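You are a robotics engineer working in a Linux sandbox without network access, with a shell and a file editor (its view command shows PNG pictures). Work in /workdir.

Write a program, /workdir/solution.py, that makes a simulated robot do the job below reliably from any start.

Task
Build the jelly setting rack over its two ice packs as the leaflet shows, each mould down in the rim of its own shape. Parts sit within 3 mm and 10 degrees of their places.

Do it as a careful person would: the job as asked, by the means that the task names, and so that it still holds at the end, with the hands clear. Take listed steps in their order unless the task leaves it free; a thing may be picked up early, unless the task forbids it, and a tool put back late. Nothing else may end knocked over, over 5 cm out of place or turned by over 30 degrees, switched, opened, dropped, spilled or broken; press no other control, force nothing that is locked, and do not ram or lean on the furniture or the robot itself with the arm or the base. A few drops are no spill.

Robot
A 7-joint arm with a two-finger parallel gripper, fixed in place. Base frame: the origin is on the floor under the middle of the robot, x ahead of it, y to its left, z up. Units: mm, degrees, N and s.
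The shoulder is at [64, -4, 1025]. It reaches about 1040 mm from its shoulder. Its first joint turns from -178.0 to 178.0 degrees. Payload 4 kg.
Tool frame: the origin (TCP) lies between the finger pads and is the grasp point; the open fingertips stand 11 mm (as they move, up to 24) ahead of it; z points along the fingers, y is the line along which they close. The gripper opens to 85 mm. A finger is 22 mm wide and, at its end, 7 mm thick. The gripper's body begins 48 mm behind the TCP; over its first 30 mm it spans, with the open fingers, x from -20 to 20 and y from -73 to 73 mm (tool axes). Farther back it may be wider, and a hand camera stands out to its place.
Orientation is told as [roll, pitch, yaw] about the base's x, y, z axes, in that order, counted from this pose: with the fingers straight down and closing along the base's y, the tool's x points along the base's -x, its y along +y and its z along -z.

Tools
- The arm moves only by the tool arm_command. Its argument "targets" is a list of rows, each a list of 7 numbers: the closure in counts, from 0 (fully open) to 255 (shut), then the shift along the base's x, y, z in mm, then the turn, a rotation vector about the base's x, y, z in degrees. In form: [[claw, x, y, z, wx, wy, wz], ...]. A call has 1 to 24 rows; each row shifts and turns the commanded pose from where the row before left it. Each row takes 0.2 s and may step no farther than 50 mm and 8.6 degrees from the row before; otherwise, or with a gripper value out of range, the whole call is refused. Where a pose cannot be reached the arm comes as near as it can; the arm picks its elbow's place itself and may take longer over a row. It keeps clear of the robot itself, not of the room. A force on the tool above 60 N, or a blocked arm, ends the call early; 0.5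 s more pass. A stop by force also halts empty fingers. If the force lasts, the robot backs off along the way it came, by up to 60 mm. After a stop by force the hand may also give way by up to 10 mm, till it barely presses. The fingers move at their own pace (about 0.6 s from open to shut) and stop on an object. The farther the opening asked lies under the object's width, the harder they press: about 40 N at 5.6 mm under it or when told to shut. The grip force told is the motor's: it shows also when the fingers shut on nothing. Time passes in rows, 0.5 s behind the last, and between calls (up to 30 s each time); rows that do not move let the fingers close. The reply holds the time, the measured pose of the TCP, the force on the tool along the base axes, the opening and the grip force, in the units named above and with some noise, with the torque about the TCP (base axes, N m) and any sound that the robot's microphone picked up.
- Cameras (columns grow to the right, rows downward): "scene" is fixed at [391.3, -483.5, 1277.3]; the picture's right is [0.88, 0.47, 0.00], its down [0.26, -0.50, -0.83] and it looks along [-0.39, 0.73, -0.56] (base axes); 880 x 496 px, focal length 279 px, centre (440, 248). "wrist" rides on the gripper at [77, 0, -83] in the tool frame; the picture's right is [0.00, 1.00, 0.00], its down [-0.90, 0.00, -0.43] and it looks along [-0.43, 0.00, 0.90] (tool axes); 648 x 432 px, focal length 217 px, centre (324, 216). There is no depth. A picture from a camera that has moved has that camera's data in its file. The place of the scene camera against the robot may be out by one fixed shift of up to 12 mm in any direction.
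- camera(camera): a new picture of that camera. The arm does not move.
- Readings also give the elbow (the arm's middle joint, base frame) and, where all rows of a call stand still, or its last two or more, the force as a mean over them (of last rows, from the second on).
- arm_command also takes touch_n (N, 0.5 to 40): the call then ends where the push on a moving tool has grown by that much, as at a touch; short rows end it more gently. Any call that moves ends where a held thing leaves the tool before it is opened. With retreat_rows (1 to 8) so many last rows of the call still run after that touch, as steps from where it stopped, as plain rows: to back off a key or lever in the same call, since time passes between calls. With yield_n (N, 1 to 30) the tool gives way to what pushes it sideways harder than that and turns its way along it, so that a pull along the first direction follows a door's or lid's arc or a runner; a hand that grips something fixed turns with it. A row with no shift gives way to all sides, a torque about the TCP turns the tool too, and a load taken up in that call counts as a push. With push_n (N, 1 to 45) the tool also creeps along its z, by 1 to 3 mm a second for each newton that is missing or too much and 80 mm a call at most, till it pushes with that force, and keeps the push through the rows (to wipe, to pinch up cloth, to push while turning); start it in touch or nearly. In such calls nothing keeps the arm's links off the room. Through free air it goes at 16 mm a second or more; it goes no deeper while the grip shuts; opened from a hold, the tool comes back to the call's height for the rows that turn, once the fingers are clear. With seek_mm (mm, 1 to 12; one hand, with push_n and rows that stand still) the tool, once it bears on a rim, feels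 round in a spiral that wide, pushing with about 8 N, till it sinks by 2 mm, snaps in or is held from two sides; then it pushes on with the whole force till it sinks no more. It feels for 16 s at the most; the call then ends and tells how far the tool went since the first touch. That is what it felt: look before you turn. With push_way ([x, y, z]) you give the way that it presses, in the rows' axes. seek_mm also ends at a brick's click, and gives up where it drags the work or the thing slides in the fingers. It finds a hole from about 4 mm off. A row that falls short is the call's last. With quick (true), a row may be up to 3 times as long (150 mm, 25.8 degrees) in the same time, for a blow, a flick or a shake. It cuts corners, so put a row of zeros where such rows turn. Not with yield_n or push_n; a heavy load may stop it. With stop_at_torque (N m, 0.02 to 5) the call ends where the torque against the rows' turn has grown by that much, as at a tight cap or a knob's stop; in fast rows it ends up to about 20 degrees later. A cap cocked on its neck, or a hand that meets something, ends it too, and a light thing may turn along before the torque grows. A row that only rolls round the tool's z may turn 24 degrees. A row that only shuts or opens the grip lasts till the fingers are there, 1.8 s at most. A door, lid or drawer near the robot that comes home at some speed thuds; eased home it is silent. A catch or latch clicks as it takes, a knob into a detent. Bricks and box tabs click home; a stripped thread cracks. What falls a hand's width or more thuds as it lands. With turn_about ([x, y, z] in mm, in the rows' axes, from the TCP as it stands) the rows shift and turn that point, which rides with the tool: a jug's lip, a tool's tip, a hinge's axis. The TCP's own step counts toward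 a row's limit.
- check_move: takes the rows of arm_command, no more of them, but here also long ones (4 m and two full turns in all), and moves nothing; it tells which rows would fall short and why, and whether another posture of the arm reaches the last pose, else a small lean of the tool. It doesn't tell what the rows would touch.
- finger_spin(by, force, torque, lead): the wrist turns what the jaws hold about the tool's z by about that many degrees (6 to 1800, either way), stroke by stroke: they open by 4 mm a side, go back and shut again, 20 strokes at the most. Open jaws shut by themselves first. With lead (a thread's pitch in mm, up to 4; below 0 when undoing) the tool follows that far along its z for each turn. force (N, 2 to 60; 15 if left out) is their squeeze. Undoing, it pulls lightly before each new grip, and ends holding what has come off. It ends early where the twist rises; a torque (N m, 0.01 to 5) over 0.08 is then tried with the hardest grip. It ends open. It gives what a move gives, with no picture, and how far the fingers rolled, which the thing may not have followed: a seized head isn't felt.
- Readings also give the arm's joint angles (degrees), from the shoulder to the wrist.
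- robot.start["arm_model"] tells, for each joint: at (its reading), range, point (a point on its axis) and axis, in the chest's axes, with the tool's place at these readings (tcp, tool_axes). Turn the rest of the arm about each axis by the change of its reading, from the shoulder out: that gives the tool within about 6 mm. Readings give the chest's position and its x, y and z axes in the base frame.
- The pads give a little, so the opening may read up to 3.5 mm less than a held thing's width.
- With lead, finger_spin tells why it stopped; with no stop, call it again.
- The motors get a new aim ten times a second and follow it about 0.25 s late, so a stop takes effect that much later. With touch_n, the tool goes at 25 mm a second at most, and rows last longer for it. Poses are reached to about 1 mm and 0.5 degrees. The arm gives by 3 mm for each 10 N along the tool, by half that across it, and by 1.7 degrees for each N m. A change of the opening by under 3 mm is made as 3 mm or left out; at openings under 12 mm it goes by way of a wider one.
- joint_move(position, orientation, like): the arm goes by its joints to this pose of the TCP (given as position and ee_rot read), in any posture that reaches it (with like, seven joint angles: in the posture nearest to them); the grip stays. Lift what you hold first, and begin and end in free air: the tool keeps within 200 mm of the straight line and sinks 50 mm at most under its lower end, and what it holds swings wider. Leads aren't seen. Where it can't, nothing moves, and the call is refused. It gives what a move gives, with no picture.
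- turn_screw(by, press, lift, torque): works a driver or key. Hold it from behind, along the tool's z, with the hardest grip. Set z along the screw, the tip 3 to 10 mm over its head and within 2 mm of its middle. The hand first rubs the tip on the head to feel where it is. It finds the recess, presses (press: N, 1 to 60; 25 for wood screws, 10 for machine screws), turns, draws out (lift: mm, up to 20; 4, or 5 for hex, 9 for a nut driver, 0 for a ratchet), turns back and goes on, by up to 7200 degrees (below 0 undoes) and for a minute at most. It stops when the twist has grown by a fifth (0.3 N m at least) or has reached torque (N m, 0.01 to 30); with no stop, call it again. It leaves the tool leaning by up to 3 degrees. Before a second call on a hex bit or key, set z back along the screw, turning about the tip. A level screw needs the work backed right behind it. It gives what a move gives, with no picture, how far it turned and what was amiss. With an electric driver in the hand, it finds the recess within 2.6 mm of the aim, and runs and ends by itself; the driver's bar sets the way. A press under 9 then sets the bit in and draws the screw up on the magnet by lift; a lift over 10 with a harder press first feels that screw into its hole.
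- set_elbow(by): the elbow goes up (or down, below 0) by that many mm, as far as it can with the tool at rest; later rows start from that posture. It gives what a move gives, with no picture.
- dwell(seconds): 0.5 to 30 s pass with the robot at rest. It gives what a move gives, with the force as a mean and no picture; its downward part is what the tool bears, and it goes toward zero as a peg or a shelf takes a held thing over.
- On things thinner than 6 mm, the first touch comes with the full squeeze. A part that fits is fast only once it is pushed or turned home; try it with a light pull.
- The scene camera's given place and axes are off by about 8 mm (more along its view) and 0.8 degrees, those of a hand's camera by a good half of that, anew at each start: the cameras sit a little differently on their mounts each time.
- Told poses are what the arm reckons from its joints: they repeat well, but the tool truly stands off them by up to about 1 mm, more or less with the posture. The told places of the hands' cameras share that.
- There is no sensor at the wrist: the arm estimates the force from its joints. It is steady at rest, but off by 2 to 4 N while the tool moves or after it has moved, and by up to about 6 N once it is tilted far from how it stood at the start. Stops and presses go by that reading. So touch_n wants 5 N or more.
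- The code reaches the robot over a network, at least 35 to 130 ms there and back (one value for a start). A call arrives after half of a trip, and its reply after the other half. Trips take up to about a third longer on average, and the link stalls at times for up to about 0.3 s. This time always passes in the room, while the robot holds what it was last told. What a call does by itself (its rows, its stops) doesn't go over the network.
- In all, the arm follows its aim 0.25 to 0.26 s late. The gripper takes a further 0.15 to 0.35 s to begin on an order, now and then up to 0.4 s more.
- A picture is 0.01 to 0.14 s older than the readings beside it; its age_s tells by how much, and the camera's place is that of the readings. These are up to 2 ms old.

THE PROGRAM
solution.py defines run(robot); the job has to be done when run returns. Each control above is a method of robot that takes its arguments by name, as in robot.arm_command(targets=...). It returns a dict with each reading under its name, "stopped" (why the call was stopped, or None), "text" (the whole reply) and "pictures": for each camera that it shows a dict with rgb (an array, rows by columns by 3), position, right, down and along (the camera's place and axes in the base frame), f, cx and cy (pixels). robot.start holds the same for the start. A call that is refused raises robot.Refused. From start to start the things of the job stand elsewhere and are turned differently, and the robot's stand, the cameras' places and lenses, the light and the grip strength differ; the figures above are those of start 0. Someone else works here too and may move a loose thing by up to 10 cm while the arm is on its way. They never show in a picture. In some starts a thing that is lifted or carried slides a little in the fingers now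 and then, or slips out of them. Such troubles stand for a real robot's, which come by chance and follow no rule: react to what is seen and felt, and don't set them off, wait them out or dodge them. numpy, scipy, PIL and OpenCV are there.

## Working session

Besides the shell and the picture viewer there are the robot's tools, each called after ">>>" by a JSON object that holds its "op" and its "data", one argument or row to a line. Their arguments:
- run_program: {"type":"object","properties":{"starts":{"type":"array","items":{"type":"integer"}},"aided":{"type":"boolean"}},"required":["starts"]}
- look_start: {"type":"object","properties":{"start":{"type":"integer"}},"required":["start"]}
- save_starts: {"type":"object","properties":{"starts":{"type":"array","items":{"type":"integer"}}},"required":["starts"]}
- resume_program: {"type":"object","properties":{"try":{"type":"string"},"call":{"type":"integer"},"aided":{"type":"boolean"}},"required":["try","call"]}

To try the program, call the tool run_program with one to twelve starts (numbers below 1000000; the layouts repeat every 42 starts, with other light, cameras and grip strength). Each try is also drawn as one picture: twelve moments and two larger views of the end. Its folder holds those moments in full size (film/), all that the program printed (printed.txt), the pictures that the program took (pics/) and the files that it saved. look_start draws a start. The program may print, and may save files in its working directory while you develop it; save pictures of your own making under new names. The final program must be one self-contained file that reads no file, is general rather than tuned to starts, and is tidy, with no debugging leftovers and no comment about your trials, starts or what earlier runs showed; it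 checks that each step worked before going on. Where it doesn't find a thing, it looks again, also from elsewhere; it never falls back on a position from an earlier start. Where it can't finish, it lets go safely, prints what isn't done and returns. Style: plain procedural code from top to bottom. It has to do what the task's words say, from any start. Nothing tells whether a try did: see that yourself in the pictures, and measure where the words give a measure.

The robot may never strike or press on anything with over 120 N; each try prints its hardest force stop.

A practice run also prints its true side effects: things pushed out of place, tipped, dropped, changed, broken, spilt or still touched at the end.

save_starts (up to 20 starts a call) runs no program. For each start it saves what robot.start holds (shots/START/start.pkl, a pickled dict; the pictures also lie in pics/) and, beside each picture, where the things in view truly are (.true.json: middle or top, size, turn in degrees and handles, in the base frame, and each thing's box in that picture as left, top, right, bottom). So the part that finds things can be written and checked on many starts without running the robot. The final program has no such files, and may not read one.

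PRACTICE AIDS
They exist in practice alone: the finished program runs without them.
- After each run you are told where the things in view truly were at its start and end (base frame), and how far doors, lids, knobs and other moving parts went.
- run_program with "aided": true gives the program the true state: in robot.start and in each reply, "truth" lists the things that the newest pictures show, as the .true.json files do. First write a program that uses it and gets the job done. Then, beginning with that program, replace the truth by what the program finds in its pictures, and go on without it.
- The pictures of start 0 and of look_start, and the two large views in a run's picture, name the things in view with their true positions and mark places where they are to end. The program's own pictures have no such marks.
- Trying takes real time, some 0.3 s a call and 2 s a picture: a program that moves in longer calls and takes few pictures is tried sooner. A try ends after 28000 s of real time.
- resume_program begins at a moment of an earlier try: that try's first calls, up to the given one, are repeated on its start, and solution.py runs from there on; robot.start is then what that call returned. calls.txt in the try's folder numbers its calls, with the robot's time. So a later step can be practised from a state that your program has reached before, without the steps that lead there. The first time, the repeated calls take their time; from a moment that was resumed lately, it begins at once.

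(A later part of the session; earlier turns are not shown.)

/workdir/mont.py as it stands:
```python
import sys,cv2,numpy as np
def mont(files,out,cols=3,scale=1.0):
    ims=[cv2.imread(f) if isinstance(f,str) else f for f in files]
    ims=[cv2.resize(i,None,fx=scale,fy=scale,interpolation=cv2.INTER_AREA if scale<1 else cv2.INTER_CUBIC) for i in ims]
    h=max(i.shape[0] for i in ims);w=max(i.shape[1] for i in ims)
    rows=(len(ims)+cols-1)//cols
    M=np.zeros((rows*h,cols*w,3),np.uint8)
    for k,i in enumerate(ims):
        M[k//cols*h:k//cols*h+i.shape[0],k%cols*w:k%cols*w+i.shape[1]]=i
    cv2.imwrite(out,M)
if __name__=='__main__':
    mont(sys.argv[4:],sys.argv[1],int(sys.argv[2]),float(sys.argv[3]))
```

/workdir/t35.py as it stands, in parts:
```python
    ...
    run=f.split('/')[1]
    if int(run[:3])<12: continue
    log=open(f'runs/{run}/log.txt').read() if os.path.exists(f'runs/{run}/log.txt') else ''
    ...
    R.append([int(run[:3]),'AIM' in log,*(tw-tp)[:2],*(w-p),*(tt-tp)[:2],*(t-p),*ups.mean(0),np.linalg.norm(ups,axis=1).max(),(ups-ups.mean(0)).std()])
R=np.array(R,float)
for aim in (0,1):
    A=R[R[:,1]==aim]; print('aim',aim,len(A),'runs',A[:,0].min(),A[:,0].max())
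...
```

>>> {"op": "run_program", "data": {
  "starts": [77,76,70,68,72,74,81,80],
  "aided": true
}}

```text
start 77: the program ran to its end; ended at 737 s after 469 calls; force stops 0; side effects: none; picture: runs/041_start77/film.png
truly, at the start (base frame, mm): ice pan middle [674.0, 364.0, 759.0], turned -70.0 degrees; flat ice pack middle [480.0, 458.0, 753.0], turned -90.0 degrees; flat ice pack middle [480.0, 382.0, 753.0], turned -90.0 degrees; mould deck middle [513.0, 703.0, 761.0], turned -83.0 degrees; deep heart mould middle [586.0, 137.0, 755.0], turned -94.0 degrees; deep heart mould middle [511.0, 141.0, 755.0], turned -94.0 degrees; deep star mould middle [502.0, -9.0, 755.0], turned -94.0 degrees; deep star mould middle [661.0, 132.0, 755.0], turned -94.0 degrees; deep leaf mould middle [650.0, -18.0, 755.0], turned -94.0 degrees; deep leaf mould middle [575.0, -13.0, 755.0], turned -94.0 degrees; mould deck middle [668.0, 723.0, 761.0], turned -83.0 degrees; deep square mould middle [729.0, 53.0, 755.0], turned -94.0 degrees; deep square mould middle [654.0, 57.0, 755.0], turned -94.0 degrees; deep triangle mould middle [509.0, 66.0, 755.0], turned -94.0 degrees; deep triangle mould middle [738.0, 127.0, 755.0], turned -94.0 degrees; deep hexagon mould middle [580.0, 62.0, 755.0], turned -94.0 degrees
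truly, at the end (base frame, mm): ice pan middle [674.0, 364.0, 759.0], turned -70.0 degrees; mould deck middle [675.0, 363.0, 786.0], turned -70.0 degrees; deep heart mould middle [660.0, 295.0, 783.0], turned 110.0 degrees; deep star mould middle [642.0, 349.0, 783.0], turned -106.0 degrees; deep leaf mould middle [621.0, 405.0, 783.0], turned -70.0 degrees; mould deck middle [675.0, 362.0, 846.0], turned -70.0 degrees; deep square mould middle [690.0, 430.0, 843.0], turned -70.0 degrees; deep square mould middle [661.0, 294.0, 843.0], turned -70.0 degrees; deep triangle mould middle [714.0, 376.0, 843.0], turned -70.0 degrees; deep triangle mould middle [644.0, 347.0, 843.0], turned -131.0 degrees; deep hexagon mould middle [730.0, 319.0, 843.0], turned -130.0 degrees; deep hexagon mould middle [620.0, 404.0, 843.0], turned -70.0 degrees; rack leg middle [657.0, 251.0, 803.0], turned -100.0 degrees; rack leg middle [694.0, 474.0, 803.0], turned -40.0 degrees; rack leg middle [590.0, 436.0, 803.0], turned -100.0 degrees; rack leg middle [760.0, 289.0, 803.0], turned -100.0 degrees
The rack is built.

start 76: the program ran to its end; ended at 740 s after 472 calls; force stops 0; side effects: none; picture: runs/041_start76/film.png
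truly, at the start (base frame, mm): ice pan middle [731.0, 264.0, 759.0], turned -85.0 degrees; flat ice pack middle [533.0, 361.0, 753.0], turned -88.0 degrees; flat ice pack middle [537.0, 285.0, 753.0], turned -88.0 degrees; mould deck middle [581.0, 579.0, 761.0], turned -93.0 degrees; deep heart mould middle [626.0, 1.0, 755.0], turned -89.0 degrees; deep heart mould middle [551.0, 1.0, 755.0], turned -89.0 degrees; deep star mould middle [553.0, -150.0, 755.0], turned -89.0 degrees; deep star mould middle [701.0, 2.0, 755.0], turned -89.0 degrees; deep leaf mould middle [701.0, -147.0, 755.0], turned -89.0 degrees; deep leaf mould middle [626.0, -148.0, 755.0], turned -89.0 degrees; mould deck middle [737.0, 572.0, 761.0], turned -93.0 degrees; deep square mould middle [775.0, -72.0, 755.0], turned -89.0 degrees; deep square mould middle [700.0, -73.0, 755.0], turned -89.0 degrees; deep triangle mould middle [555.0, -74.0, 755.0], turned -89.0 degrees; deep triangle mould middle [779.0, 4.0, 755.0], turned -89.0 degrees; deep hexagon mould middle [625.0, -74.0, 755.0], turned -89.0 degrees
truly, at the end (base frame, mm): ice pan middle [731.0, 264.0, 759.0], turned -85.0 degrees; mould deck middle [731.0, 264.0, 786.0], turned -85.0 degrees; deep heart mould middle [699.0, 203.0, 783.0], turned 96.0 degrees; deep star mould middle [695.0, 260.0, 783.0], turned -121.0 degrees; deep leaf mould middle [773.0, 210.0, 783.0], turned -84.0 degrees; deep leaf mould middle [690.0, 319.0, 783.0], turned -85.0 degrees; mould deck middle [732.0, 264.0, 846.0], turned -85.0 degrees; deep square mould middle [763.0, 326.0, 843.0], turned -84.0 degrees; deep square mould middle [701.0, 203.0, 843.0], turned -85.0 degrees; deep triangle mould middle [697.0, 265.0, 843.0], turned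 -25.0 degrees; deep triangle mould middle [773.0, 268.0, 843.0], turned -85.0 degrees; deep hexagon mould middle [773.0, 210.0, 843.0], turned -85.0 degrees; deep hexagon mould middle [689.0, 319.0, 843.0], turned -84.0 degrees; rack leg middle [667.0, 357.0, 803.0], turned -82.0 degrees; rack leg middle [795.0, 172.0, 803.0], turned -82.0 degrees; rack leg middle [686.0, 161.0, 803.0], turned -82.0 degrees
The rack is built.

start 70: the program ran to its end; ended at 726 s after 468 calls; force stops 0; side effects: none; picture: runs/041_start70/film.png
truly, at the start (base frame, mm): ice pan middle [687.0, 208.0, 759.0], turned -86.0 degrees; flat ice pack middle [522.0, 321.0, 753.0], turned -94.0 degrees; flat ice pack middle [516.0, 246.0, 753.0], turned -94.0 degrees; mould deck middle [547.0, 543.0, 761.0], turned -91.0 degrees; deep heart mould middle [622.0, -18.0, 755.0], turned -90.0 degrees; deep heart mould middle [547.0, -19.0, 755.0], turned -90.0 degrees; deep star mould middle [548.0, -169.0, 755.0], turned -90.0 degrees; deep star mould middle [698.0, -18.0, 755.0], turned -90.0 degrees; deep leaf mould middle [697.0, -168.0, 755.0], turned -90.0 degrees; deep leaf mould middle [622.0, -168.0, 755.0], turned -90.0 degrees; mould deck middle [703.0, 540.0, 761.0], turned -91.0 degrees; deep square mould middle [771.0, -92.0, 755.0], turned -90.0 degrees; deep square mould middle [696.0, -93.0, 755.0], turned -90.0 degrees; deep triangle mould middle [551.0, -94.0, 755.0], turned -90.0 degrees; deep triangle mould middle [775.0, -17.0, 755.0], turned -90.0 degrees; deep hexagon mould middle [621.0, -93.0, 755.0], turned -90.0 degrees
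truly, at the end (base frame, mm): ice pan middle [687.0, 208.0, 759.0], turned -86.0 degrees; mould deck middle [688.0, 207.0, 786.0], turned -86.0 degrees; deep heart mould middle [655.0, 147.0, 783.0], turned 95.0 degrees; deep star mould middle [653.0, 205.0, 783.0], turned -50.0 degrees; deep leaf mould middle [647.0, 262.0, 783.0], turned -86.0 degrees; mould deck middle [688.0, 207.0, 846.0], turned -86.0 degrees; deep square mould middle [654.0, 147.0, 843.0], turned -86.0 degrees; deep square mould middle [721.0, 268.0, 843.0], turned -86.0 degrees; deep triangle mould middle [653.0, 209.0, 843.0], turned -27.0 degrees; deep triangle mould middle [730.0, 211.0, 843.0], turned -86.0 degrees; deep hexagon mould middle [647.0, 262.0, 843.0], turned -86.0 degrees; deep hexagon mould middle [728.0, 152.0, 843.0], turned -86.0 degrees; rack leg middle [749.0, 113.0, 803.0], turned -89.0 degrees; rack leg middle [627.0, 301.0, 803.0], turned -90.0 degrees; rack leg middle [737.0, 309.0, 803.0], turned -90.0 degrees; rack leg middle [640.0, 106.0, 803.0], turned -90.0 degrees
The rack is built.

start 68: the program ran to its end; ended at 737 s after 464 calls; force stops 0; side effects: none; picture: runs/041_start68/film.png
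truly, at the start (base frame, mm): ice pan middle [626.0, 255.0, 759.0], turned 96.0 degrees; flat ice pack middle [451.0, 374.0, 753.0], turned -91.0 degrees; flat ice pack middle [450.0, 298.0, 753.0], turned -91.0 degrees; mould deck middle [470.0, 595.0, 761.0], turned -86.0 degrees; deep heart mould middle [522.0, 27.0, 755.0], turned -92.0 degrees; deep heart mould middle [447.0, 29.0, 755.0], turned -92.0 degrees; deep star mould middle [443.0, -121.0, 755.0], turned -92.0 degrees; deep star mould middle [597.0, 24.0, 755.0], turned -92.0 degrees; deep leaf mould middle [592.0, -125.0, 755.0], turned -92.0 degrees; deep leaf mould middle [517.0, -123.0, 755.0], turned -92.0 degrees; mould deck middle [626.0, 606.0, 761.0], turned -86.0 degrees; deep square mould middle [669.0, -52.0, 755.0], turned -92.0 degrees; deep square mould middle [594.0, -50.0, 755.0], turned -92.0 degrees; deep triangle mould middle [448.0, -46.0, 755.0], turned -92.0 degrees; deep triangle mould middle [675.0, 23.0, 755.0], turned -92.0 degrees; deep hexagon mould middle [519.0, -48.0, 755.0], turned -92.0 degrees
truly, at the end (base frame, mm): ice pan middle [626.0, 255.0, 759.0], turned 96.0 degrees; mould deck middle [626.0, 255.0, 786.0], turned -84.0 degrees; deep heart mould middle [595.0, 194.0, 783.0], turned 96.0 degrees; deep star mould middle [591.0, 252.0, 783.0], turned -48.0 degrees; deep leaf mould middle [584.0, 309.0, 783.0], turned -84.0 degrees; deep leaf mould middle [670.0, 202.0, 783.0], turned -83.0 degrees; mould deck middle [626.0, 255.0, 846.0], turned -84.0 degrees; deep square mould middle [596.0, 194.0, 843.0], turned -84.0 degrees; deep square mould middle [657.0, 317.0, 843.0], turned -84.0 degrees; deep triangle mould middle [592.0, 255.0, 843.0],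 turned -24.0 degrees; deep triangle mould middle [667.0, 260.0, 843.0], turned -84.0 degrees; deep hexagon mould middle [669.0, 202.0, 843.0], turned -84.0 degrees; deep hexagon mould middle [583.0, 309.0, 843.0], turned -84.0 degrees; rack leg middle [581.0, 152.0, 803.0], turned -84.0 degrees; rack leg middle [690.0, 163.0, 803.0], turned -84.0 degrees; rack leg middle [561.0, 347.0, 803.0], turned -85.0 degrees
The rack is built.

start 72: the program ran to its end; ended at 746 s after 454 calls; force stops 0; side effects: none; picture: runs/041_start72/film.png
truly, at the start (base frame, mm): ice pan middle [620.0, 261.0, 759.0], turned -102.0 degrees; flat ice pack middle [434.0, 365.0, 753.0], turned -88.0 degrees; flat ice pack middle [437.0, 289.0, 753.0], turned -88.0 degrees; mould deck middle [457.0, 608.0, 761.0], turned -93.0 degrees; deep heart mould middle [517.0, 36.0, 755.0], turned -91.0 degrees; deep heart mould middle [442.0, 37.0, 755.0], turned -91.0 degrees; deep star mould middle [440.0, -113.0, 755.0], turned -91.0 degrees; deep star mould middle [593.0, 34.0, 755.0], turned -91.0 degrees; deep leaf mould middle [588.0, -116.0, 755.0], turned -91.0 degrees; deep leaf mould middle [513.0, -114.0, 755.0], turned -91.0 degrees; mould deck middle [613.0, 601.0, 761.0], turned -93.0 degrees; deep square mould middle [664.0, -42.0, 755.0], turned -91.0 degrees; deep square mould middle [589.0, -41.0, 755.0], turned -91.0 degrees; deep triangle mould middle [444.0, -38.0, 755.0], turned -91.0 degrees; deep triangle mould middle [670.0, 33.0, 755.0], turned -91.0 degrees; deep hexagon mould middle [514.0, -39.0, 755.0], turned -91.0 degrees
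truly, at the end (base frame, mm): ice pan middle [620.0, 261.0, 759.0], turned -102.0 degrees; mould deck middle [621.0, 261.0, 786.0], turned -101.0 degrees; mould deck middle [621.0, 261.0, 846.0], turned -101.0 degrees; deep square mould middle [573.0, 212.0, 843.0], turned -101.0 degrees; deep square mould middle [668.0, 310.0, 843.0], turned -101.0 degrees; deep triangle mould middle [587.0, 272.0, 843.0], turned -42.0 degrees; deep triangle mould middle [661.0, 253.0, 843.0], turned -101.0 degrees; deep hexagon mould middle [646.0, 197.0, 843.0], turned -101.0 degrees; deep hexagon mould middle [596.0, 325.0, 843.0], turned -101.0 degrees; rack leg middle [695.0, 346.0, 803.0], turned -99.0 degrees; rack leg middle [548.0, 176.0, 803.0], turned -99.0 degrees; rack leg middle [656.0, 154.0, 803.0], turned -99.0 degrees; rack leg middle [587.0, 368.0, 803.0], turned -99.0 degrees; ice tray middle [438.0, 277.0, 748.0], turned -88.0 degrees; shapes tray middle [552.0, -40.0, 748.0], turned -91.0 degrees; leaflet middle [867.0, 269.0, 873.0], turned -84.0 degrees
The rack is built.

start 74: the program ran to its end; ended at 695 s after 451 calls; force stops 0; side effects: none; picture: runs/041_start74/film.png
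truly, at the start (base frame, mm): ice pan middle [619.0, 245.0, 759.0], turned -88.0 degrees; flat ice pack middle [417.0, 360.0, 753.0], turned -88.0 degrees; flat ice pack middle [420.0, 284.0, 753.0], turned -88.0 degrees; mould deck middle [466.0, 604.0, 761.0], turned -94.0 degrees; deep heart mould middle [536.0, 44.0, 755.0], turned -89.0 degrees; deep heart mould middle [461.0, 43.0, 755.0], turned -89.0 degrees; deep star mould middle [463.0, -107.0, 755.0], turned -89.0 degrees; deep star mould middle [611.0, 45.0, 755.0], turned -89.0 degrees; deep leaf mould middle [611.0, -105.0, 755.0], turned -89.0 degrees; deep leaf mould middle [536.0, -106.0, 755.0], turned -89.0 degrees; mould deck middle [622.0, 593.0, 761.0], turned -94.0 degrees; deep square mould middle [685.0, -29.0, 755.0], turned -89.0 degrees; deep square mould middle [610.0, -30.0, 755.0], turned -89.0 degrees; deep triangle mould middle [465.0, -32.0, 755.0], turned -89.0 degrees; deep triangle mould middle [689.0, 46.0, 755.0], turned -89.0 degrees; deep hexagon mould middle [535.0, -31.0, 755.0], turned -89.0 degrees
truly, at the end (base frame, mm): ice pan middle [619.0, 245.0, 759.0], turned -88.0 degrees; mould deck middle [618.0, 245.0, 786.0], turned -88.0 degrees; deep heart mould middle [584.0, 186.0, 783.0], turned 92.0 degrees; deep star mould middle [583.0, 244.0, 783.0], turned -52.0 degrees; deep leaf mould middle [579.0, 301.0, 783.0], turned -87.0 degrees; mould deck middle [619.0, 245.0, 846.0], turned -88.0 degrees; deep square mould middle [584.0, 185.0, 843.0], turned -88.0 degrees; deep square mould middle [654.0, 304.0, 843.0], turned -88.0 degrees; deep triangle mould middle [584.0, 247.0, 843.0], turned -29.0 degrees; deep triangle mould middle [660.0, 247.0, 843.0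], turned -88.0 degrees; deep hexagon mould middle [579.0, 301.0, 843.0], turned -88.0 degrees; deep hexagon mould middle [657.0, 189.0, 843.0], turned -88.0 degrees; rack leg middle [678.0, 149.0, 803.0], turned -85.0 degrees; rack leg middle [568.0, 145.0, 803.0], turned -85.0 degrees; rack leg middle [670.0, 345.0, 803.0], turned -85.0 degrees; rack leg middle [560.0, 341.0, 803.0], turned -85.0 degrees
The rack is built.

start 81: the program ran to its end; ended at 975 s after 574 calls; force stops 0; side effects: none; picture: runs/041_start81/film.png
truly, at the start (base frame, mm): ice pan middle [731.0, 270.0, 759.0], turned 80.0 degrees; flat ice pack middle [526.0, 357.0, 753.0], turned -90.0 degrees; flat ice pack middle [526.0, 281.0, 753.0], turned -90.0 degrees; mould deck middle [551.0, 601.0, 761.0], turned -92.0 degrees; deep heart mould middle [623.0, 21.0, 755.0], turned -90.0 degrees; deep heart mould middle [548.0, 21.0, 755.0], turned -90.0 degrees; deep star mould middle [549.0, -129.0, 755.0], turned -90.0 degrees; deep star mould middle [699.0, 21.0, 755.0], turned -90.0 degrees; deep leaf mould middle [697.0, -129.0, 755.0], turned -90.0 degrees; deep leaf mould middle [622.0, -129.0, 755.0], turned -90.0 degrees; mould deck middle [706.0, 596.0, 761.0], turned -92.0 degrees; deep square mould middle [772.0, -54.0, 755.0], turned -90.0 degrees; deep square mould middle [697.0, -54.0, 755.0], turned -90.0 degrees; deep triangle mould middle [551.0, -54.0, 755.0], turned -90.0 degrees; deep triangle mould middle [776.0, 21.0, 755.0], turned -90.0 degrees; deep hexagon mould middle [622.0, -54.0, 755.0], turned -90.0 degrees
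truly, at the end (base frame, mm): ice pan middle [731.0, 270.0, 759.0], turned 80.0 degrees; mould deck middle [731.0, 270.0, 786.0], turned -100.0 degrees; deep heart mould middle [685.0, 220.0, 783.0], turned 80.0 degrees; deep star mould middle [697.0, 277.0, 783.0], turned -64.0 degrees; deep leaf mould middle [704.0, 333.0, 783.0], turned 80.0 degrees; deep leaf mould middle [756.0, 206.0, 783.0], turned -100.0 degrees; mould deck middle [731.0, 270.0, 846.0], turned -100.0 degrees; deep square mould middle [777.0, 320.0, 843.0], turned -101.0 degrees; deep square mould middle [684.0, 219.0, 843.0], turned -100.0 degrees; deep triangle mould middle [772.0, 262.0, 843.0], turned -100.0 degrees; deep triangle mould middle [698.0, 279.0, 843.0], turned -41.0 degrees; deep hexagon mould middle [706.0, 333.0, 843.0], turned -100.0 degrees; deep hexagon mould middle [757.0, 206.0, 843.0], turned -100.0 degrees; rack leg middle [659.0, 183.0, 803.0], turned -110.0 degrees; rack leg middle [768.0, 163.0, 803.0], turned -100.0 degrees; rack leg middle [803.0, 356.0, 803.0], turned -100.0 degrees
The rack is built.

start 80: the program ran to its end; ended at 754 s after 465 calls; force stops 0; side effects: none; picture: runs/041_start80/film.png
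truly, at the start (base frame, mm): ice pan middle [636.0, 368.0, 759.0], turned -97.0 degrees; flat ice pack middle [449.0, 456.0, 753.0], turned -89.0 degrees; flat ice pack middle [451.0, 380.0, 753.0], turned -89.0 degrees; mould deck middle [477.0, 669.0, 761.0], turned -83.0 degrees; deep heart mould middle [516.0, 149.0, 755.0], turned -90.0 degrees; deep heart mould middle [441.0, 149.0, 755.0], turned -90.0 degrees; deep star mould middle [441.0, -1.0, 755.0], turned -90.0 degrees; deep star mould middle [591.0, 149.0, 755.0], turned -90.0 degrees; deep leaf mould middle [590.0, -1.0, 755.0], turned -90.0 degrees; deep leaf mould middle [515.0, -1.0, 755.0], turned -90.0 degrees; mould deck middle [632.0, 687.0, 761.0], turned -83.0 degrees; deep square mould middle [665.0, 74.0, 755.0], turned -90.0 degrees; deep square mould middle [590.0, 74.0, 755.0], turned -90.0 degrees; deep triangle mould middle [444.0, 74.0, 755.0], turned -90.0 degrees; deep triangle mould middle [669.0, 150.0, 755.0], turned -90.0 degrees; deep hexagon mould middle [515.0, 74.0, 755.0], turned -90.0 degrees
truly, at the end (base frame, mm): ice pan middle [636.0, 368.0, 759.0], turned -97.0 degrees; mould deck middle [636.0, 369.0, 786.0], turned -97.0 degrees; deep heart mould middle [593.0, 315.0, 783.0], turned 83.0 degrees; deep star mould middle [601.0, 373.0, 783.0], turned -61.0 degrees; deep leaf mould middle [607.0, 431.0, 783.0], turned -96.0 degrees; mould deck middle [637.0, 369.0, 846.0], turned -97.0 degrees; deep square mould middle [681.0, 422.0, 843.0], turned -96.0 degrees; deep square mould middle [594.0, 315.0, 843.0], turned -97.0 degrees; deep triangle mould middle [603.0, 376.0, 843.0], turned -37.0 degrees; deep triangle mould middle [678.0, 363.0, 843.0],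 turned -96.0 degrees; deep hexagon mould middle [608.0, 431.0, 843.0], turned -97.0 degrees; deep hexagon mould middle [666.0, 307.0, 843.0], turned -97.0 degrees; rack leg middle [594.0, 472.0, 803.0], turned -95.0 degrees; rack leg middle [571.0, 278.0, 803.0], turned -96.0 degrees; rack leg middle [702.0, 459.0, 803.0], turned -95.0 degrees; rack leg middle [680.0, 266.0, 803.0], turned -96.0 degrees
The rack is built.
```

```bash
cd /workdir; ./lg.sh 041_start81 041_start77 | grep -v AIM | cut -c1-200 | head -60; sed -i 's/if int(run\[:3\])<12: continue/if int(run[:3])<41: continue/; s/^R=np.array(R,float)/R=np.array(R,float); print(R[:,2:].round(1))/; s/for aim in (0,1)/for aim in (1,)/' t35.py; python3 t35.py; grep -n "STEP white\|STEP teal\|AIM\|CHECK white\|CHECK teal" runs/041_start77/log.txt | cut -c1-110 | awk '{printf "%s | ", $0} END{print ""}' | sed 's/  */ /g'
```

```text
== 041_start81
  PULL 0 (550.3 600.7 743.6 y87.8 t0.0)
  CHECK post [ 0. 0. -0.1] turn 0.0 tilt 2.9 q 0.38 64
  A post has left its place.
  fallen lying post (659.8 309.4 798.9 y80.0 t13.8) 0.55
  fallen lying post (523.5 247.5 832.5 y89.4 t0.0) 0.57
  fallen lying post (572.9 234.8 848.0 y95.8 t0.0) 0.42
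  fallen lying post (745.5 66.3 774.5 y0.6 t0.0) 0.52
  fallen lying post (742.5 67.6 780.4 y-179.5 t0.0) 0.56
  fallen lying post (772.7 60.2 746.6 y0.5 t0.0) 0.56
  fallen lying post (755.7 63.7 762.8 y0.5 t0.0) 0.52
  fallen lying post (763.1 61.9 754.4 y0.8 t0.0) 0.55
  fallen lying post (675.6 148.9 852.2 y162.5 t31.9) 0.44
  fallen lying post (736.6 68.6 784.6 y0.5 t0.0) 0.53
  fallen post (487.9 228.8 765.5 y-0.6 t13.3) 0.50
  fallen post (498.8 223.8 779.1 y1.0 t18.5) 0.54
  fallen post (522.6 208.9 763.1 y1.1 t16.8) 0.42
  fallen post (503.7 236.7 806.1 y0.6 t14.5) 0.51
  fallen post (447.6 327.7 744.7 y-0.0 t0.0) 0.55
  fallen lying post (456.3 308.4 833.9 y82.7 t40.9) 0.51
  fallen lying post (446.1 255.2 819.7 y94.6 t44.0) 0.57
  fallen lying post (448.6 260.7 794.3 y90.5 t0.0) 0.55
  fallen lying post (444.6 260.6 750.0 y104.0 t0.0) 0.48
  fallen lying post (440.8 -167.9 738.2 y88.5 t0.0) 0.51
  fallen lying post (444.4 -181.4 748.6 y91.0 t18.4) 0.61
  SEARCH lying post (521.2 245.8 840.0 y86.1 t0.0) q 0.57
  fallen post (632.4 197.7 756.4 y0.0 t2.1) 0.41
  fallen lying post (622.6 222.9 823.4 y89.8 t27.9) 0.59
  fallen lying post (641.6 224.7 794.5 y79.4 t0.0) 0.53
  fallen lying post (645.8 227.9 787.8 y79.5 t0.0) 0.55
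  fallen lying post (625.8 217.3 816.4 y79.0 t9.9) 0.56
  fallen lying post (616.2 221.9 833.2 y89.3 t29.7) 0.61
  fallen lying post (643.0 160.7 841.0 y169.3 t43.9) 0.53
  fallen lying post (629.3 170.8 860.9 y169.1 t8.7) 0.48
  fallen lying post (560.5 133.6 828.6 y-0.9 t0.4) 0.40
  fallen post (484.2 239.8 761.5 y0.8 t15.5) 0.50
  fallen post (484.6 231.4 767.4 y-0.8 t15.3) 0.52
  fallen post (658.8 182.2 782.5 y0.0 t0.0) 0.48
  fallen post (739.3 157.2 804.4 y-0.6 t12.3) 0.53
  fallen post (658.9 175.1 780.3 y-0.0 t8.8) 0.58
  fallen post (448.2 327.4 750.6 y0.0 t0.0) 0.62
  fallen lying post (442.6 -181.3 748.1 y89.1 t0.0) 0.48
  fallen lying post (440.7 -168.1 737.7 y88.1 t0.0) 0.52
  fallen lying post (441.1 -183.0 740.6 y89.3 t0.0) 0.53
  SEARCH post (656.5 174.5 780.5 y-0.3 t10.1) q 0.58
  held post firm [-0.9 -0.2 0.0 | -0.2 -0.6 -0.2] q 0.36 slid [-1.0 -0.0 0.1 | -0.6 2.1 -0.2] q 0.53 95 || 
  CHECK post [ 0.2 -0.1 0.4] turn 0.0 tilt 0.3 q 0.44 96
  CHECK post [-0.3 0.1 2.1] turn 0.0 tilt 1.9 q 0.67 98
  PULL 0 (706.0 594.7 743.6 y87.9 t0.0)
  The rack is built.
  real seconds 945.8678407669067 cpu 186.966558284 sim None
== 041_start77
  PULL 0 (513.0 701.8 743.4 y97.3 t0.0)
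  CHECK white deck [ 1.6 1.3 -0.2] turn -0.1 tilt 0.0 q 0.66 19
  CHECK post [0.6 1.2 3.1] turn 0.0 tilt 2.0 q 0.75 61
  PULL 150 (667.3 721.7 743.4 y97.4 t0.0)
  nearby teal deck (518.5 702.6 743.4 y97.4 t0.0) -> (532.4 705.9 743.4 y94.9 t0.0) q 0.63
  PULL 0 (532.4 705.9 743.4 y94.9 t0.0)
  The rack is built.
  real seconds 730.6644220352173 cpu 97.454202362 sim None
[[ 0.   0.  -0.6 -0.1  0.   0.  -0.6 -0.2  0.4  0.5  1.1  0.4]
 [ 1.  -1.   0.3 -0.4  1.  -1.   0.3 -0.4  0.9 -0.5  1.6  0.5]
 [ 1.   0.   0.4  0.5  1.   0.   0.4 -0.1  0.7  0.2  1.9  0.6]
 [-1.   0.  -0.7  0.3  0.   0.   0.5 -0.2 -0.3 -0.3  1.2  0.4]
 [ 0.   0.   0.5  0.5  1.   0.   0.5  0.7  0.8  0.4  1.8  0.5]
 [ 1.  -1.  -1.5  0.6  1.  -2.  -0.2 -0.3  1.4 -2.2  3.4  0.6]
 [ 0.   1.   0.9  0.5  1.   1.   0.4  0.7  1.3  0.4  1.9  0.4]
 [ 0.   0.  -0.8 -0.1  0.   0.   0.3 -0.3  0.2 -0.6  1.5  0.5]]
aim 1 8 runs 41.0 41.0
  white x true mean 0.25 sd 0.66 | mine mean -0.17 sd 0.77 | slope 0.06 corr 0.07
  white y true mean -0.12 sd 0.60 | mine mean 0.21 sd 0.35 | slope 0.55 corr 0.32
  teal x true mean 0.62 sd 0.48 | mine mean 0.20 sd 0.39 | slope 0.33 corr 0.26
  teal y true mean -0.25 sd 0.83 | mine mean 0.01 sd 0.43 | slope 1.17 corr 0.60
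  upper mean [ 0.68 -0.27] sd [0.53 0.82] scatter 0.49 worst [3.4 1.9 1.9 1.8 1.6 1.5 1.2 1.1]
41: AIM [0. 0.] | 56: AIM [0. 0.] | 61:STEP white deck (674.3 363.5 768.4 y110.0 t0.0) | 74: AIM [0. 0.] | 78: CHECK white deck [ 1.6 1.3 -0.2] turn -0.1 tilt 0.0 q 0.66 19 | 92: AIM [ 0.51 -0.31] | 110: AIM [ 0.48 -0.36] | 125: AIM [ 0.54 -0.26] | 141: AIM [ 0.45 -0.4 ] | 158: AIM [ 0.39 -0.46] | 173: AIM [ 0.54 -0.26] | 188: AIM [ 0.46 -0.38] | 202: AIM [ 0.56 -0.21] | 217: AIM [ 0.03 -0.6 ] | 231: AIM [ 0.41 -0.44] | 262:STEP teal deck (674.8 361.8 828.4 y110.0 t0.0) | 280: AIM [ 0.56 -0.21] | 283: CHECK teal deck [-1.3 -0.5 0.1] turn 0.0 tilt 0.4 q 0.71 70 | 294: AIM [0.03 0.35] | 309: AIM [0.2 0.01] | 325: AIM [0.27 0.21] | 340: AIM [-0.04 -0.06] | 355: AIM [-0.02 0.24] | 369: AIM [0.33 0.1 ] | 
```

```bash
cd /workdir; grep -n "refit pan\|found pan\|CHECK white\|CHECK pack\|held white\|lowered" runs/041_start77/log.txt | head -22 | cut -c1-170; grep "refit white\|refit teal" runs/041_start77/log.txt | awk '{print $10,$11,$13,$16}' | tr '\n' ';'; echo; echo; grep -n -B14 "A post has left" runs/041_start81/log.txt | cut -c1-150; grep -n "CHECK post" runs/041_start81/log.txt
python3 - <<'E'
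import glob
from PIL import Image
f77=sorted(glob.glob('runs/041_start77/pics/*wrist*.png'))[1:]
f81=sorted(glob.glob('runs/041_start81/pics/*wrist*.png'))[1:]
W=Image.new('RGB',(648*3,432*2))
for k,f in enumerate([f77[17],f77[19],f77[20],f81[64],f81[65],f81[61]]): W.paste(Image.open(f),(648*(k%3),432*(k//3)))
W.save('view/a.png')
E
```

```text
10:  found pan (674.2 363.1 740.4 y110.1 t0.0)
40:    refit pan (674.2 363.1 740.4 y110.1 t0.0) -> (674.3 363.4 740.2 y110.0 t0.0) q 0.97 [9]
42:    lowered left -0.2 [ 0.1  0.5 -0.2] [-0.2  0.5  0.3]
44:    refit pan (674.3 363.4 740.4 y110.0 t0.0) -> (674.3 363.5 740.5 y110.0 t0.1) q 0.91 [10, 11]
45:  CHECK pack [ 0.3 -0.3 -0.6] turn 0.3 tilt 0.0 q 0.89 10
55:    refit pan (674.3 363.5 740.4 y110.0 t0.0) -> (674.1 363.3 740.3 y110.0 t0.0) q 0.80 [13]
57:    lowered left -0.0 [-0.5  0.3 -0. ] [-0.   0.2 -0.4]
59:    refit pan (674.1 363.3 740.4 y110.0 t0.0) -> (674.3 363.5 740.2 y110.0 t0.0) q 0.83 [14, 15]
60:  CHECK pack [ 0.4  0.4 -1.1] turn -0.4 tilt 0.0 q 0.92 14
69:    held white deck firm [0.1 -0.5 -0.1 | -0.0 -0.2 0.4] q 0.64 slid [0.0 -0.5 -0.1 | -0.0 -0.1 0.4] q 0.64 17
70:    refit pan (674.3 363.5 740.4 y110.0 t0.0) -> (673.5 363.1 740.1 y110.0 t0.1) q 0.80 [17]
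73:    held white deck firm [0.2 0.3 -0.2 | 0.0 -0.1 0.0] q 0.66 slid [0.2 0.3 -0.2 | 0.0 -0.1 0.0] q 0.66 18
75:    lowered left 0.3 [ 0.1 -0.5  0.3] [-0.1 -0.  -0.1]
77:    refit pan (673.5 363.1 740.4 y110.0 t0.0) -> (674.8 361.5 739.8 y110.1 t0.1) q 0.87 [19, 20]
78:  CHECK white deck [ 1.6  1.3 -0.2] turn -0.1 tilt 0.0 q 0.66 19
93:    lowered left 0.2 [-0.3  0.1  0.2] [-0.  -0.2  0. ]
111:    lowered left -0.5 [ 0.3  0.  -0.5] [ 0.  -0.3  0. ]
126:    lowered left -0.2 [-0.4 -0.1 -0.2] [0.  0.1 0.3]
142:    lowered left 0.2 [-0.2  0.3  0.2] [-0.2 -0.2  0.3]
159:    lowered left -0.1 [ 0.4  0.5 -0.1] [-0.1 -0.3 -0.3]
174:    lowered left 0.4 [-0.4  0.1  0.4] [-0.2  0.1 -0.1]
189:    lowered left -0.7 [ 0.7  0.2 -0.7] [ 0.3 -0.1  0.4]
(513.0 701.9 y97.4 0.73;(673.3 362.5 y109.9 0.65;(673.2 362.6 y109.9 0.55;(673.2 362.7 y109.9 0.63;(673.3 362.4 y109.9 0.67;(673.1 362.6 y109.9 0.82;(673.1 362.6 y109.9 0.75;(673.0 362.7 y109.8 0.62;(673.0 362.7 y109.9 0.68;(673.5 362.9 y109.9 0.85;(673.2 362.6 y109.9 0.81;(672.9 362.5 y109.9 0.87;(673.0 362.9 y109.9 0.90;(673.2 362.7 y109.9 0.88;(673.6 362.7 y109.7 0.88;(673.8 362.8 y109.6 0.81;(674.3 362.8 y109.7 0.84;(674.5 362.9 y109.9 0.83;(674.7 362.6 y109.7 0.88;(674.5 362.3 y109.8 0.80;(675.0 361.6 y110.0 0.83;(674.7 361.9 y110.0 0.81;(674.8 361.8 y110.0 0.82;(674.8 361.9 y110.0 0.82;(674.8 361.8 y110.0 0.82;(674.8 361.8 y110.0 0.82;(674.8 361.8 y110.0 0.82;(674.8 361.8 y110.0 0.82;(674.8 361.8 y110.0 0.82;(674.8 361.7 y110.0 0.81;(674.8 361.8 y110.0 0.82;(674.8 361.8 y110.0 0.82;(667.1 721.9 y97.4 0.73;(528.5 702.7 y91.3 -0.02;(532.1 705.6 y95.0 0.82;(673.3 362.1 y109.7 0.78;(674.7 361.1 y109.6 0.71;(674.4 360.9 y109.7 0.70;(674.5 361.3 y109.7 0.82;(674.5 361.3 y109.7 0.73;(674.5 361.4 y109.8 0.76;(674.4 361.1 y109.8 0.76;(674.6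 361.2 y109.7 0.87;(674.6 361.1 y109.7 0.81;(674.5 361.1 y109.8 0.85;(674.4 361.3 y109.7 0.82;(674.6 361.2 y109.7 0.88;(674.6 361.2 y109.7 0.86;(674.7 361.2 y109.7 0.89;(674.7 361.3 y109.7 0.88;(674.7 361.3 y109.7 0.88;(674.7 361.2 y109.7 0.88;(674.7 361.2 y109.7 0.89;(674.6 361.2 y109.7 0.89;

261-    refit white deck (730.6 269.2 768.6 y79.9 t0.0) -> (730.6 269.1 768.7 y79.9 t0.1) q 0.82 [62, 63]
262-  CHECK star [-0.6 -0.5 -0.1] turn 0.5 tilt 0.0 q 0.95 62
263-    refit white deck (730.6 269.1 768.6 y79.9 t0.0) -> (730.5 269.1 768.7 y79.9 t0.1) q 0.82 [62, 63]
264-  CHECK star [0.6 0.4 0.1] turn 0.3 tilt 0.0 q 0.95 62
265-    refit white deck (730.5 269.1 768.6 y79.9 t0.0) -> (730.5 269.2 768.7 y79.9 t0.1) q 0.82 [62, 63]
266-  CHECK leaf [ 0.1 -1.1  0.4] turn 0.4 tilt 0.0 q 0.95 62
267-    refit white deck (730.5 269.2 768.6 y79.9 t0.0) -> (730.5 269.1 768.7 y79.9 t0.1) q 0.83 [62, 63]
268-  CHECK leaf [-0.1  0.8 -0.4] turn 0.3 tilt 0.0 q 0.95 62
269-    refit white deck (730.5 269.1 768.6 y79.9 t0.0) -> (730.5 269.1 768.7 y79.9 t0.1) q 0.83 [62, 63]
270-  CHECK post [0.4 0.  0.5] turn 0.0 tilt 0.4 q 0.59 62
271-    travel [554.9 239.5 885.9] [-8. 18.  0.] reach 498 miss 1.0 [39.6, 32.9, 10.9, 96.5, 9.2, 37.3, -45.7]
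272-    travel [604.4  76.7 885.9] [42. 18.  0.] reach 498 miss 1.2 [-14.4, 35.8, -24.9, 95.1, 5.9, 37.4, 33.2]
273-    refit white deck (730.5 269.1 768.6 y79.9 t0.0) -> (730.7 269.2 768.6 y79.8 t0.1) q 0.71 [64, 65]
274-  CHECK post [ 0.   0.  -0.1] turn 0.0 tilt 2.9 q 0.38 64
275:A post has left its place.
211:  CHECK post [-0.4 -0.1 -0.8] turn 0.0 tilt 0.0 q 0.67 48
226:  CHECK post [ 0.6 -0.  -0.2] turn 0.0 tilt 0.0 q 0.56 52
240:  CHECK post [ 0.  -0.3  0.3] turn 0.0 tilt 3.0 q 0.57 56
254:  CHECK post [ 0.8 -0.1  1.1] turn 0.0 tilt 0.6 q 0.55 60
270:  CHECK post [0.4 0.  0.5] turn 0.0 tilt 0.4 q 0.59 62
274:  CHECK post [ 0.   0.  -0.1] turn 0.0 tilt 2.9 q 0.38 64
365:  CHECK post [ 0.2 -0.1  0.4] turn 0.0 tilt 0.3 q 0.44 96
369:  CHECK post [0.1 0.1 0.7] turn 0.0 tilt 0.0 q 0.76 98
371:  CHECK post [-0.3  0.1  2.1] turn 0.0 tilt 1.9 q 0.67 98
373:  CHECK post [-0.2 -0.2  0.5] turn 0.0 tilt 0.0 q 0.80 98
```

View /workdir/view/a.png

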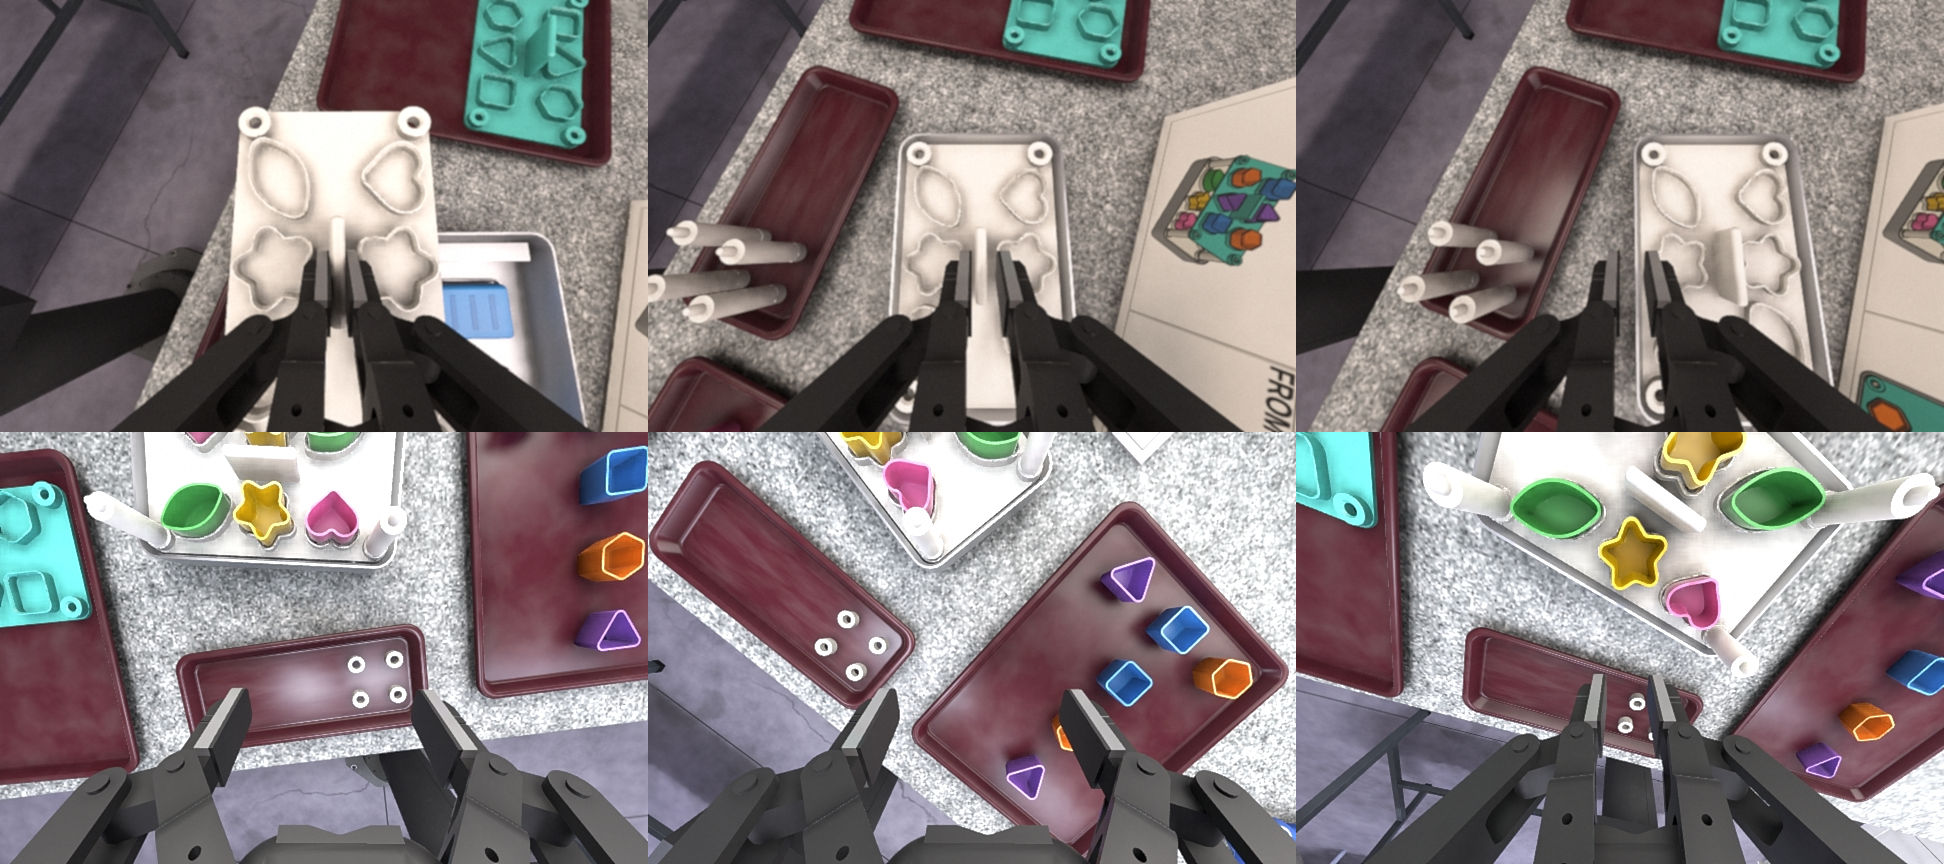

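```bash
cd /workdir; sed -n 12,60p off.py; for f in runs/0{2[5-9],3*,4*}_*/log.txt; do grep -H -B6 "A post has left" $f | grep "CHECK post\|A post" | cut -c1-120; done | head -60
```

```text
def load(run,raw=False):
    d=glob.glob('/workdir/runs/'+run)[0]
    m=pickle.load(open(d+'/meta.pkl','rb'))
    files=[f for f in sorted(glob.glob(d+'/pics/*_wrist.png'),key=lambda f:int(f.split('/')[-1].split('_')[0])) if not f.endswith('/000_wrist.png')]
    assert len(files)==len(m['views']),(len(files),len(m['views']))
    state.clear()
    if raw: state.update(balance=np.ones(3,np.float32),mount=np.eye(4),counter=740,things=[])
    else: state.update(m['state'])
    for v,f in zip(m['views'],files):
        v['file']=f; v['rgb']=cv2.imread(f)[:,:,::-1].astype(np.float32)/255*state['balance']
        if raw: v['camera']=v['told']
    return m['views']
def overlay(view,items,box=None,s=3):
    im=np.clip(view['rgb'][:,:,::-1]*255,0,255).astype(np.uint8)
    x0,y0,x1,y1=(0,0,648,432) if box is None else box
    im=cv2.resize(im[y0:y1,x0:x1],None,fx=s,fy=s,interpolation=cv2.INTER_CUBIC)
    for th,w in items:
        e=visible_edges(view,th,w)
        for q in project(view,apply(w,e['points'])):
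            cv2.circle(im,tuple(np.rint(((q-[x0,y0]+.5)*s-.5)*16).astype(int)),14,(0,0,255) if th['kind'] not in('heart','hexagon') else (0,255,0),-1,cv2.LINE_AA,4)
    return im
def sp(w): return '(%.1f %.1f %.1f y%.1f t%.1f)'%(*w[:3,3],yaw_of(w),tilt_of(w))
state.update(balance=np.ones(3,np.float32),mount=np.eye(4),counter=740,things=[],bumps=[])
def calibrated(s):
    v=load(f'006_start{s}',True); st,cams=pickle.load(open('/workdir/cal_all.pkl','rb'))[s]
    state.update(st); state['things']=[]; state['bumps']=[]
    for x,c in zip(v,cams): x['camera']=c; x['rgb']*=state['balance']
    return v
def truth(s):
    T=json.load(open(glob.glob(f'/workdir/shots/{s}/pics/*scene.true.json')[0]))['things']
    return [(x['name'].replace('deep ','').replace(' mould',''),np.array(x['centre']),x['yaw']) for x in T]
def rel(a, b): return "[%.1f %.1f %.1f | %.1f %.1f %.1f]" % (*(state["tool"][:3,:3].T @ (b[:3,3]-a[:3,3])), *(state["tool"][:3,:3].T @ turn_between(a, b)))
def ov(view,th,w,box,s):
    im=overlay(view,[],box,s)
    e=visible_edges(view,th,w); a=agreement(view,e,w)
    for q,g in zip(project(view,apply(w,e['points'])),a):
        cv2.circle(im,tuple(np.rint(((q-box[:2]+.5)*s-.5)*16).astype(int)),24,(255,100,0) if g>.4 else (0,0,255),-1,cv2.LINE_AA,4)
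    return im

def restore(v):
    ths=[{'kind':k,'on':o,'pose':p.copy()} for k,o,p in v['things']]
    for t in ths:
        if isinstance(t['on'],int): t['on']=ths[t['on']]
    state.update(things=ths,tool=v['tool'],opening=v['opening'])

def jobs():
    (pan,), (white,), (teal,) = (things_of(kind) for kind in ("pan", "white deck", "teal deck"))
    J=[("pack",pan,pose(x,y,PAN_FLOOR)) for x,y in POCKETS]+[("white deck",pan,pose(z=LEDGE)),("teal deck",white,pose(z=SOCKET+POST))]
    J+=[("post",white,pose(x,y,SOCKET)) for x,y in SOCKETS]
runs/041_start81/log.txt-  CHECK post [0.4 0.  0.5] turn 0.0 tilt 0.4 q 0.59 62
runs/041_start81/log.txt-  CHECK post [ 0.   0.  -0.1] turn 0.0 tilt 2.9 q 0.38 64
runs/041_start81/log.txt:A post has left its place.
```

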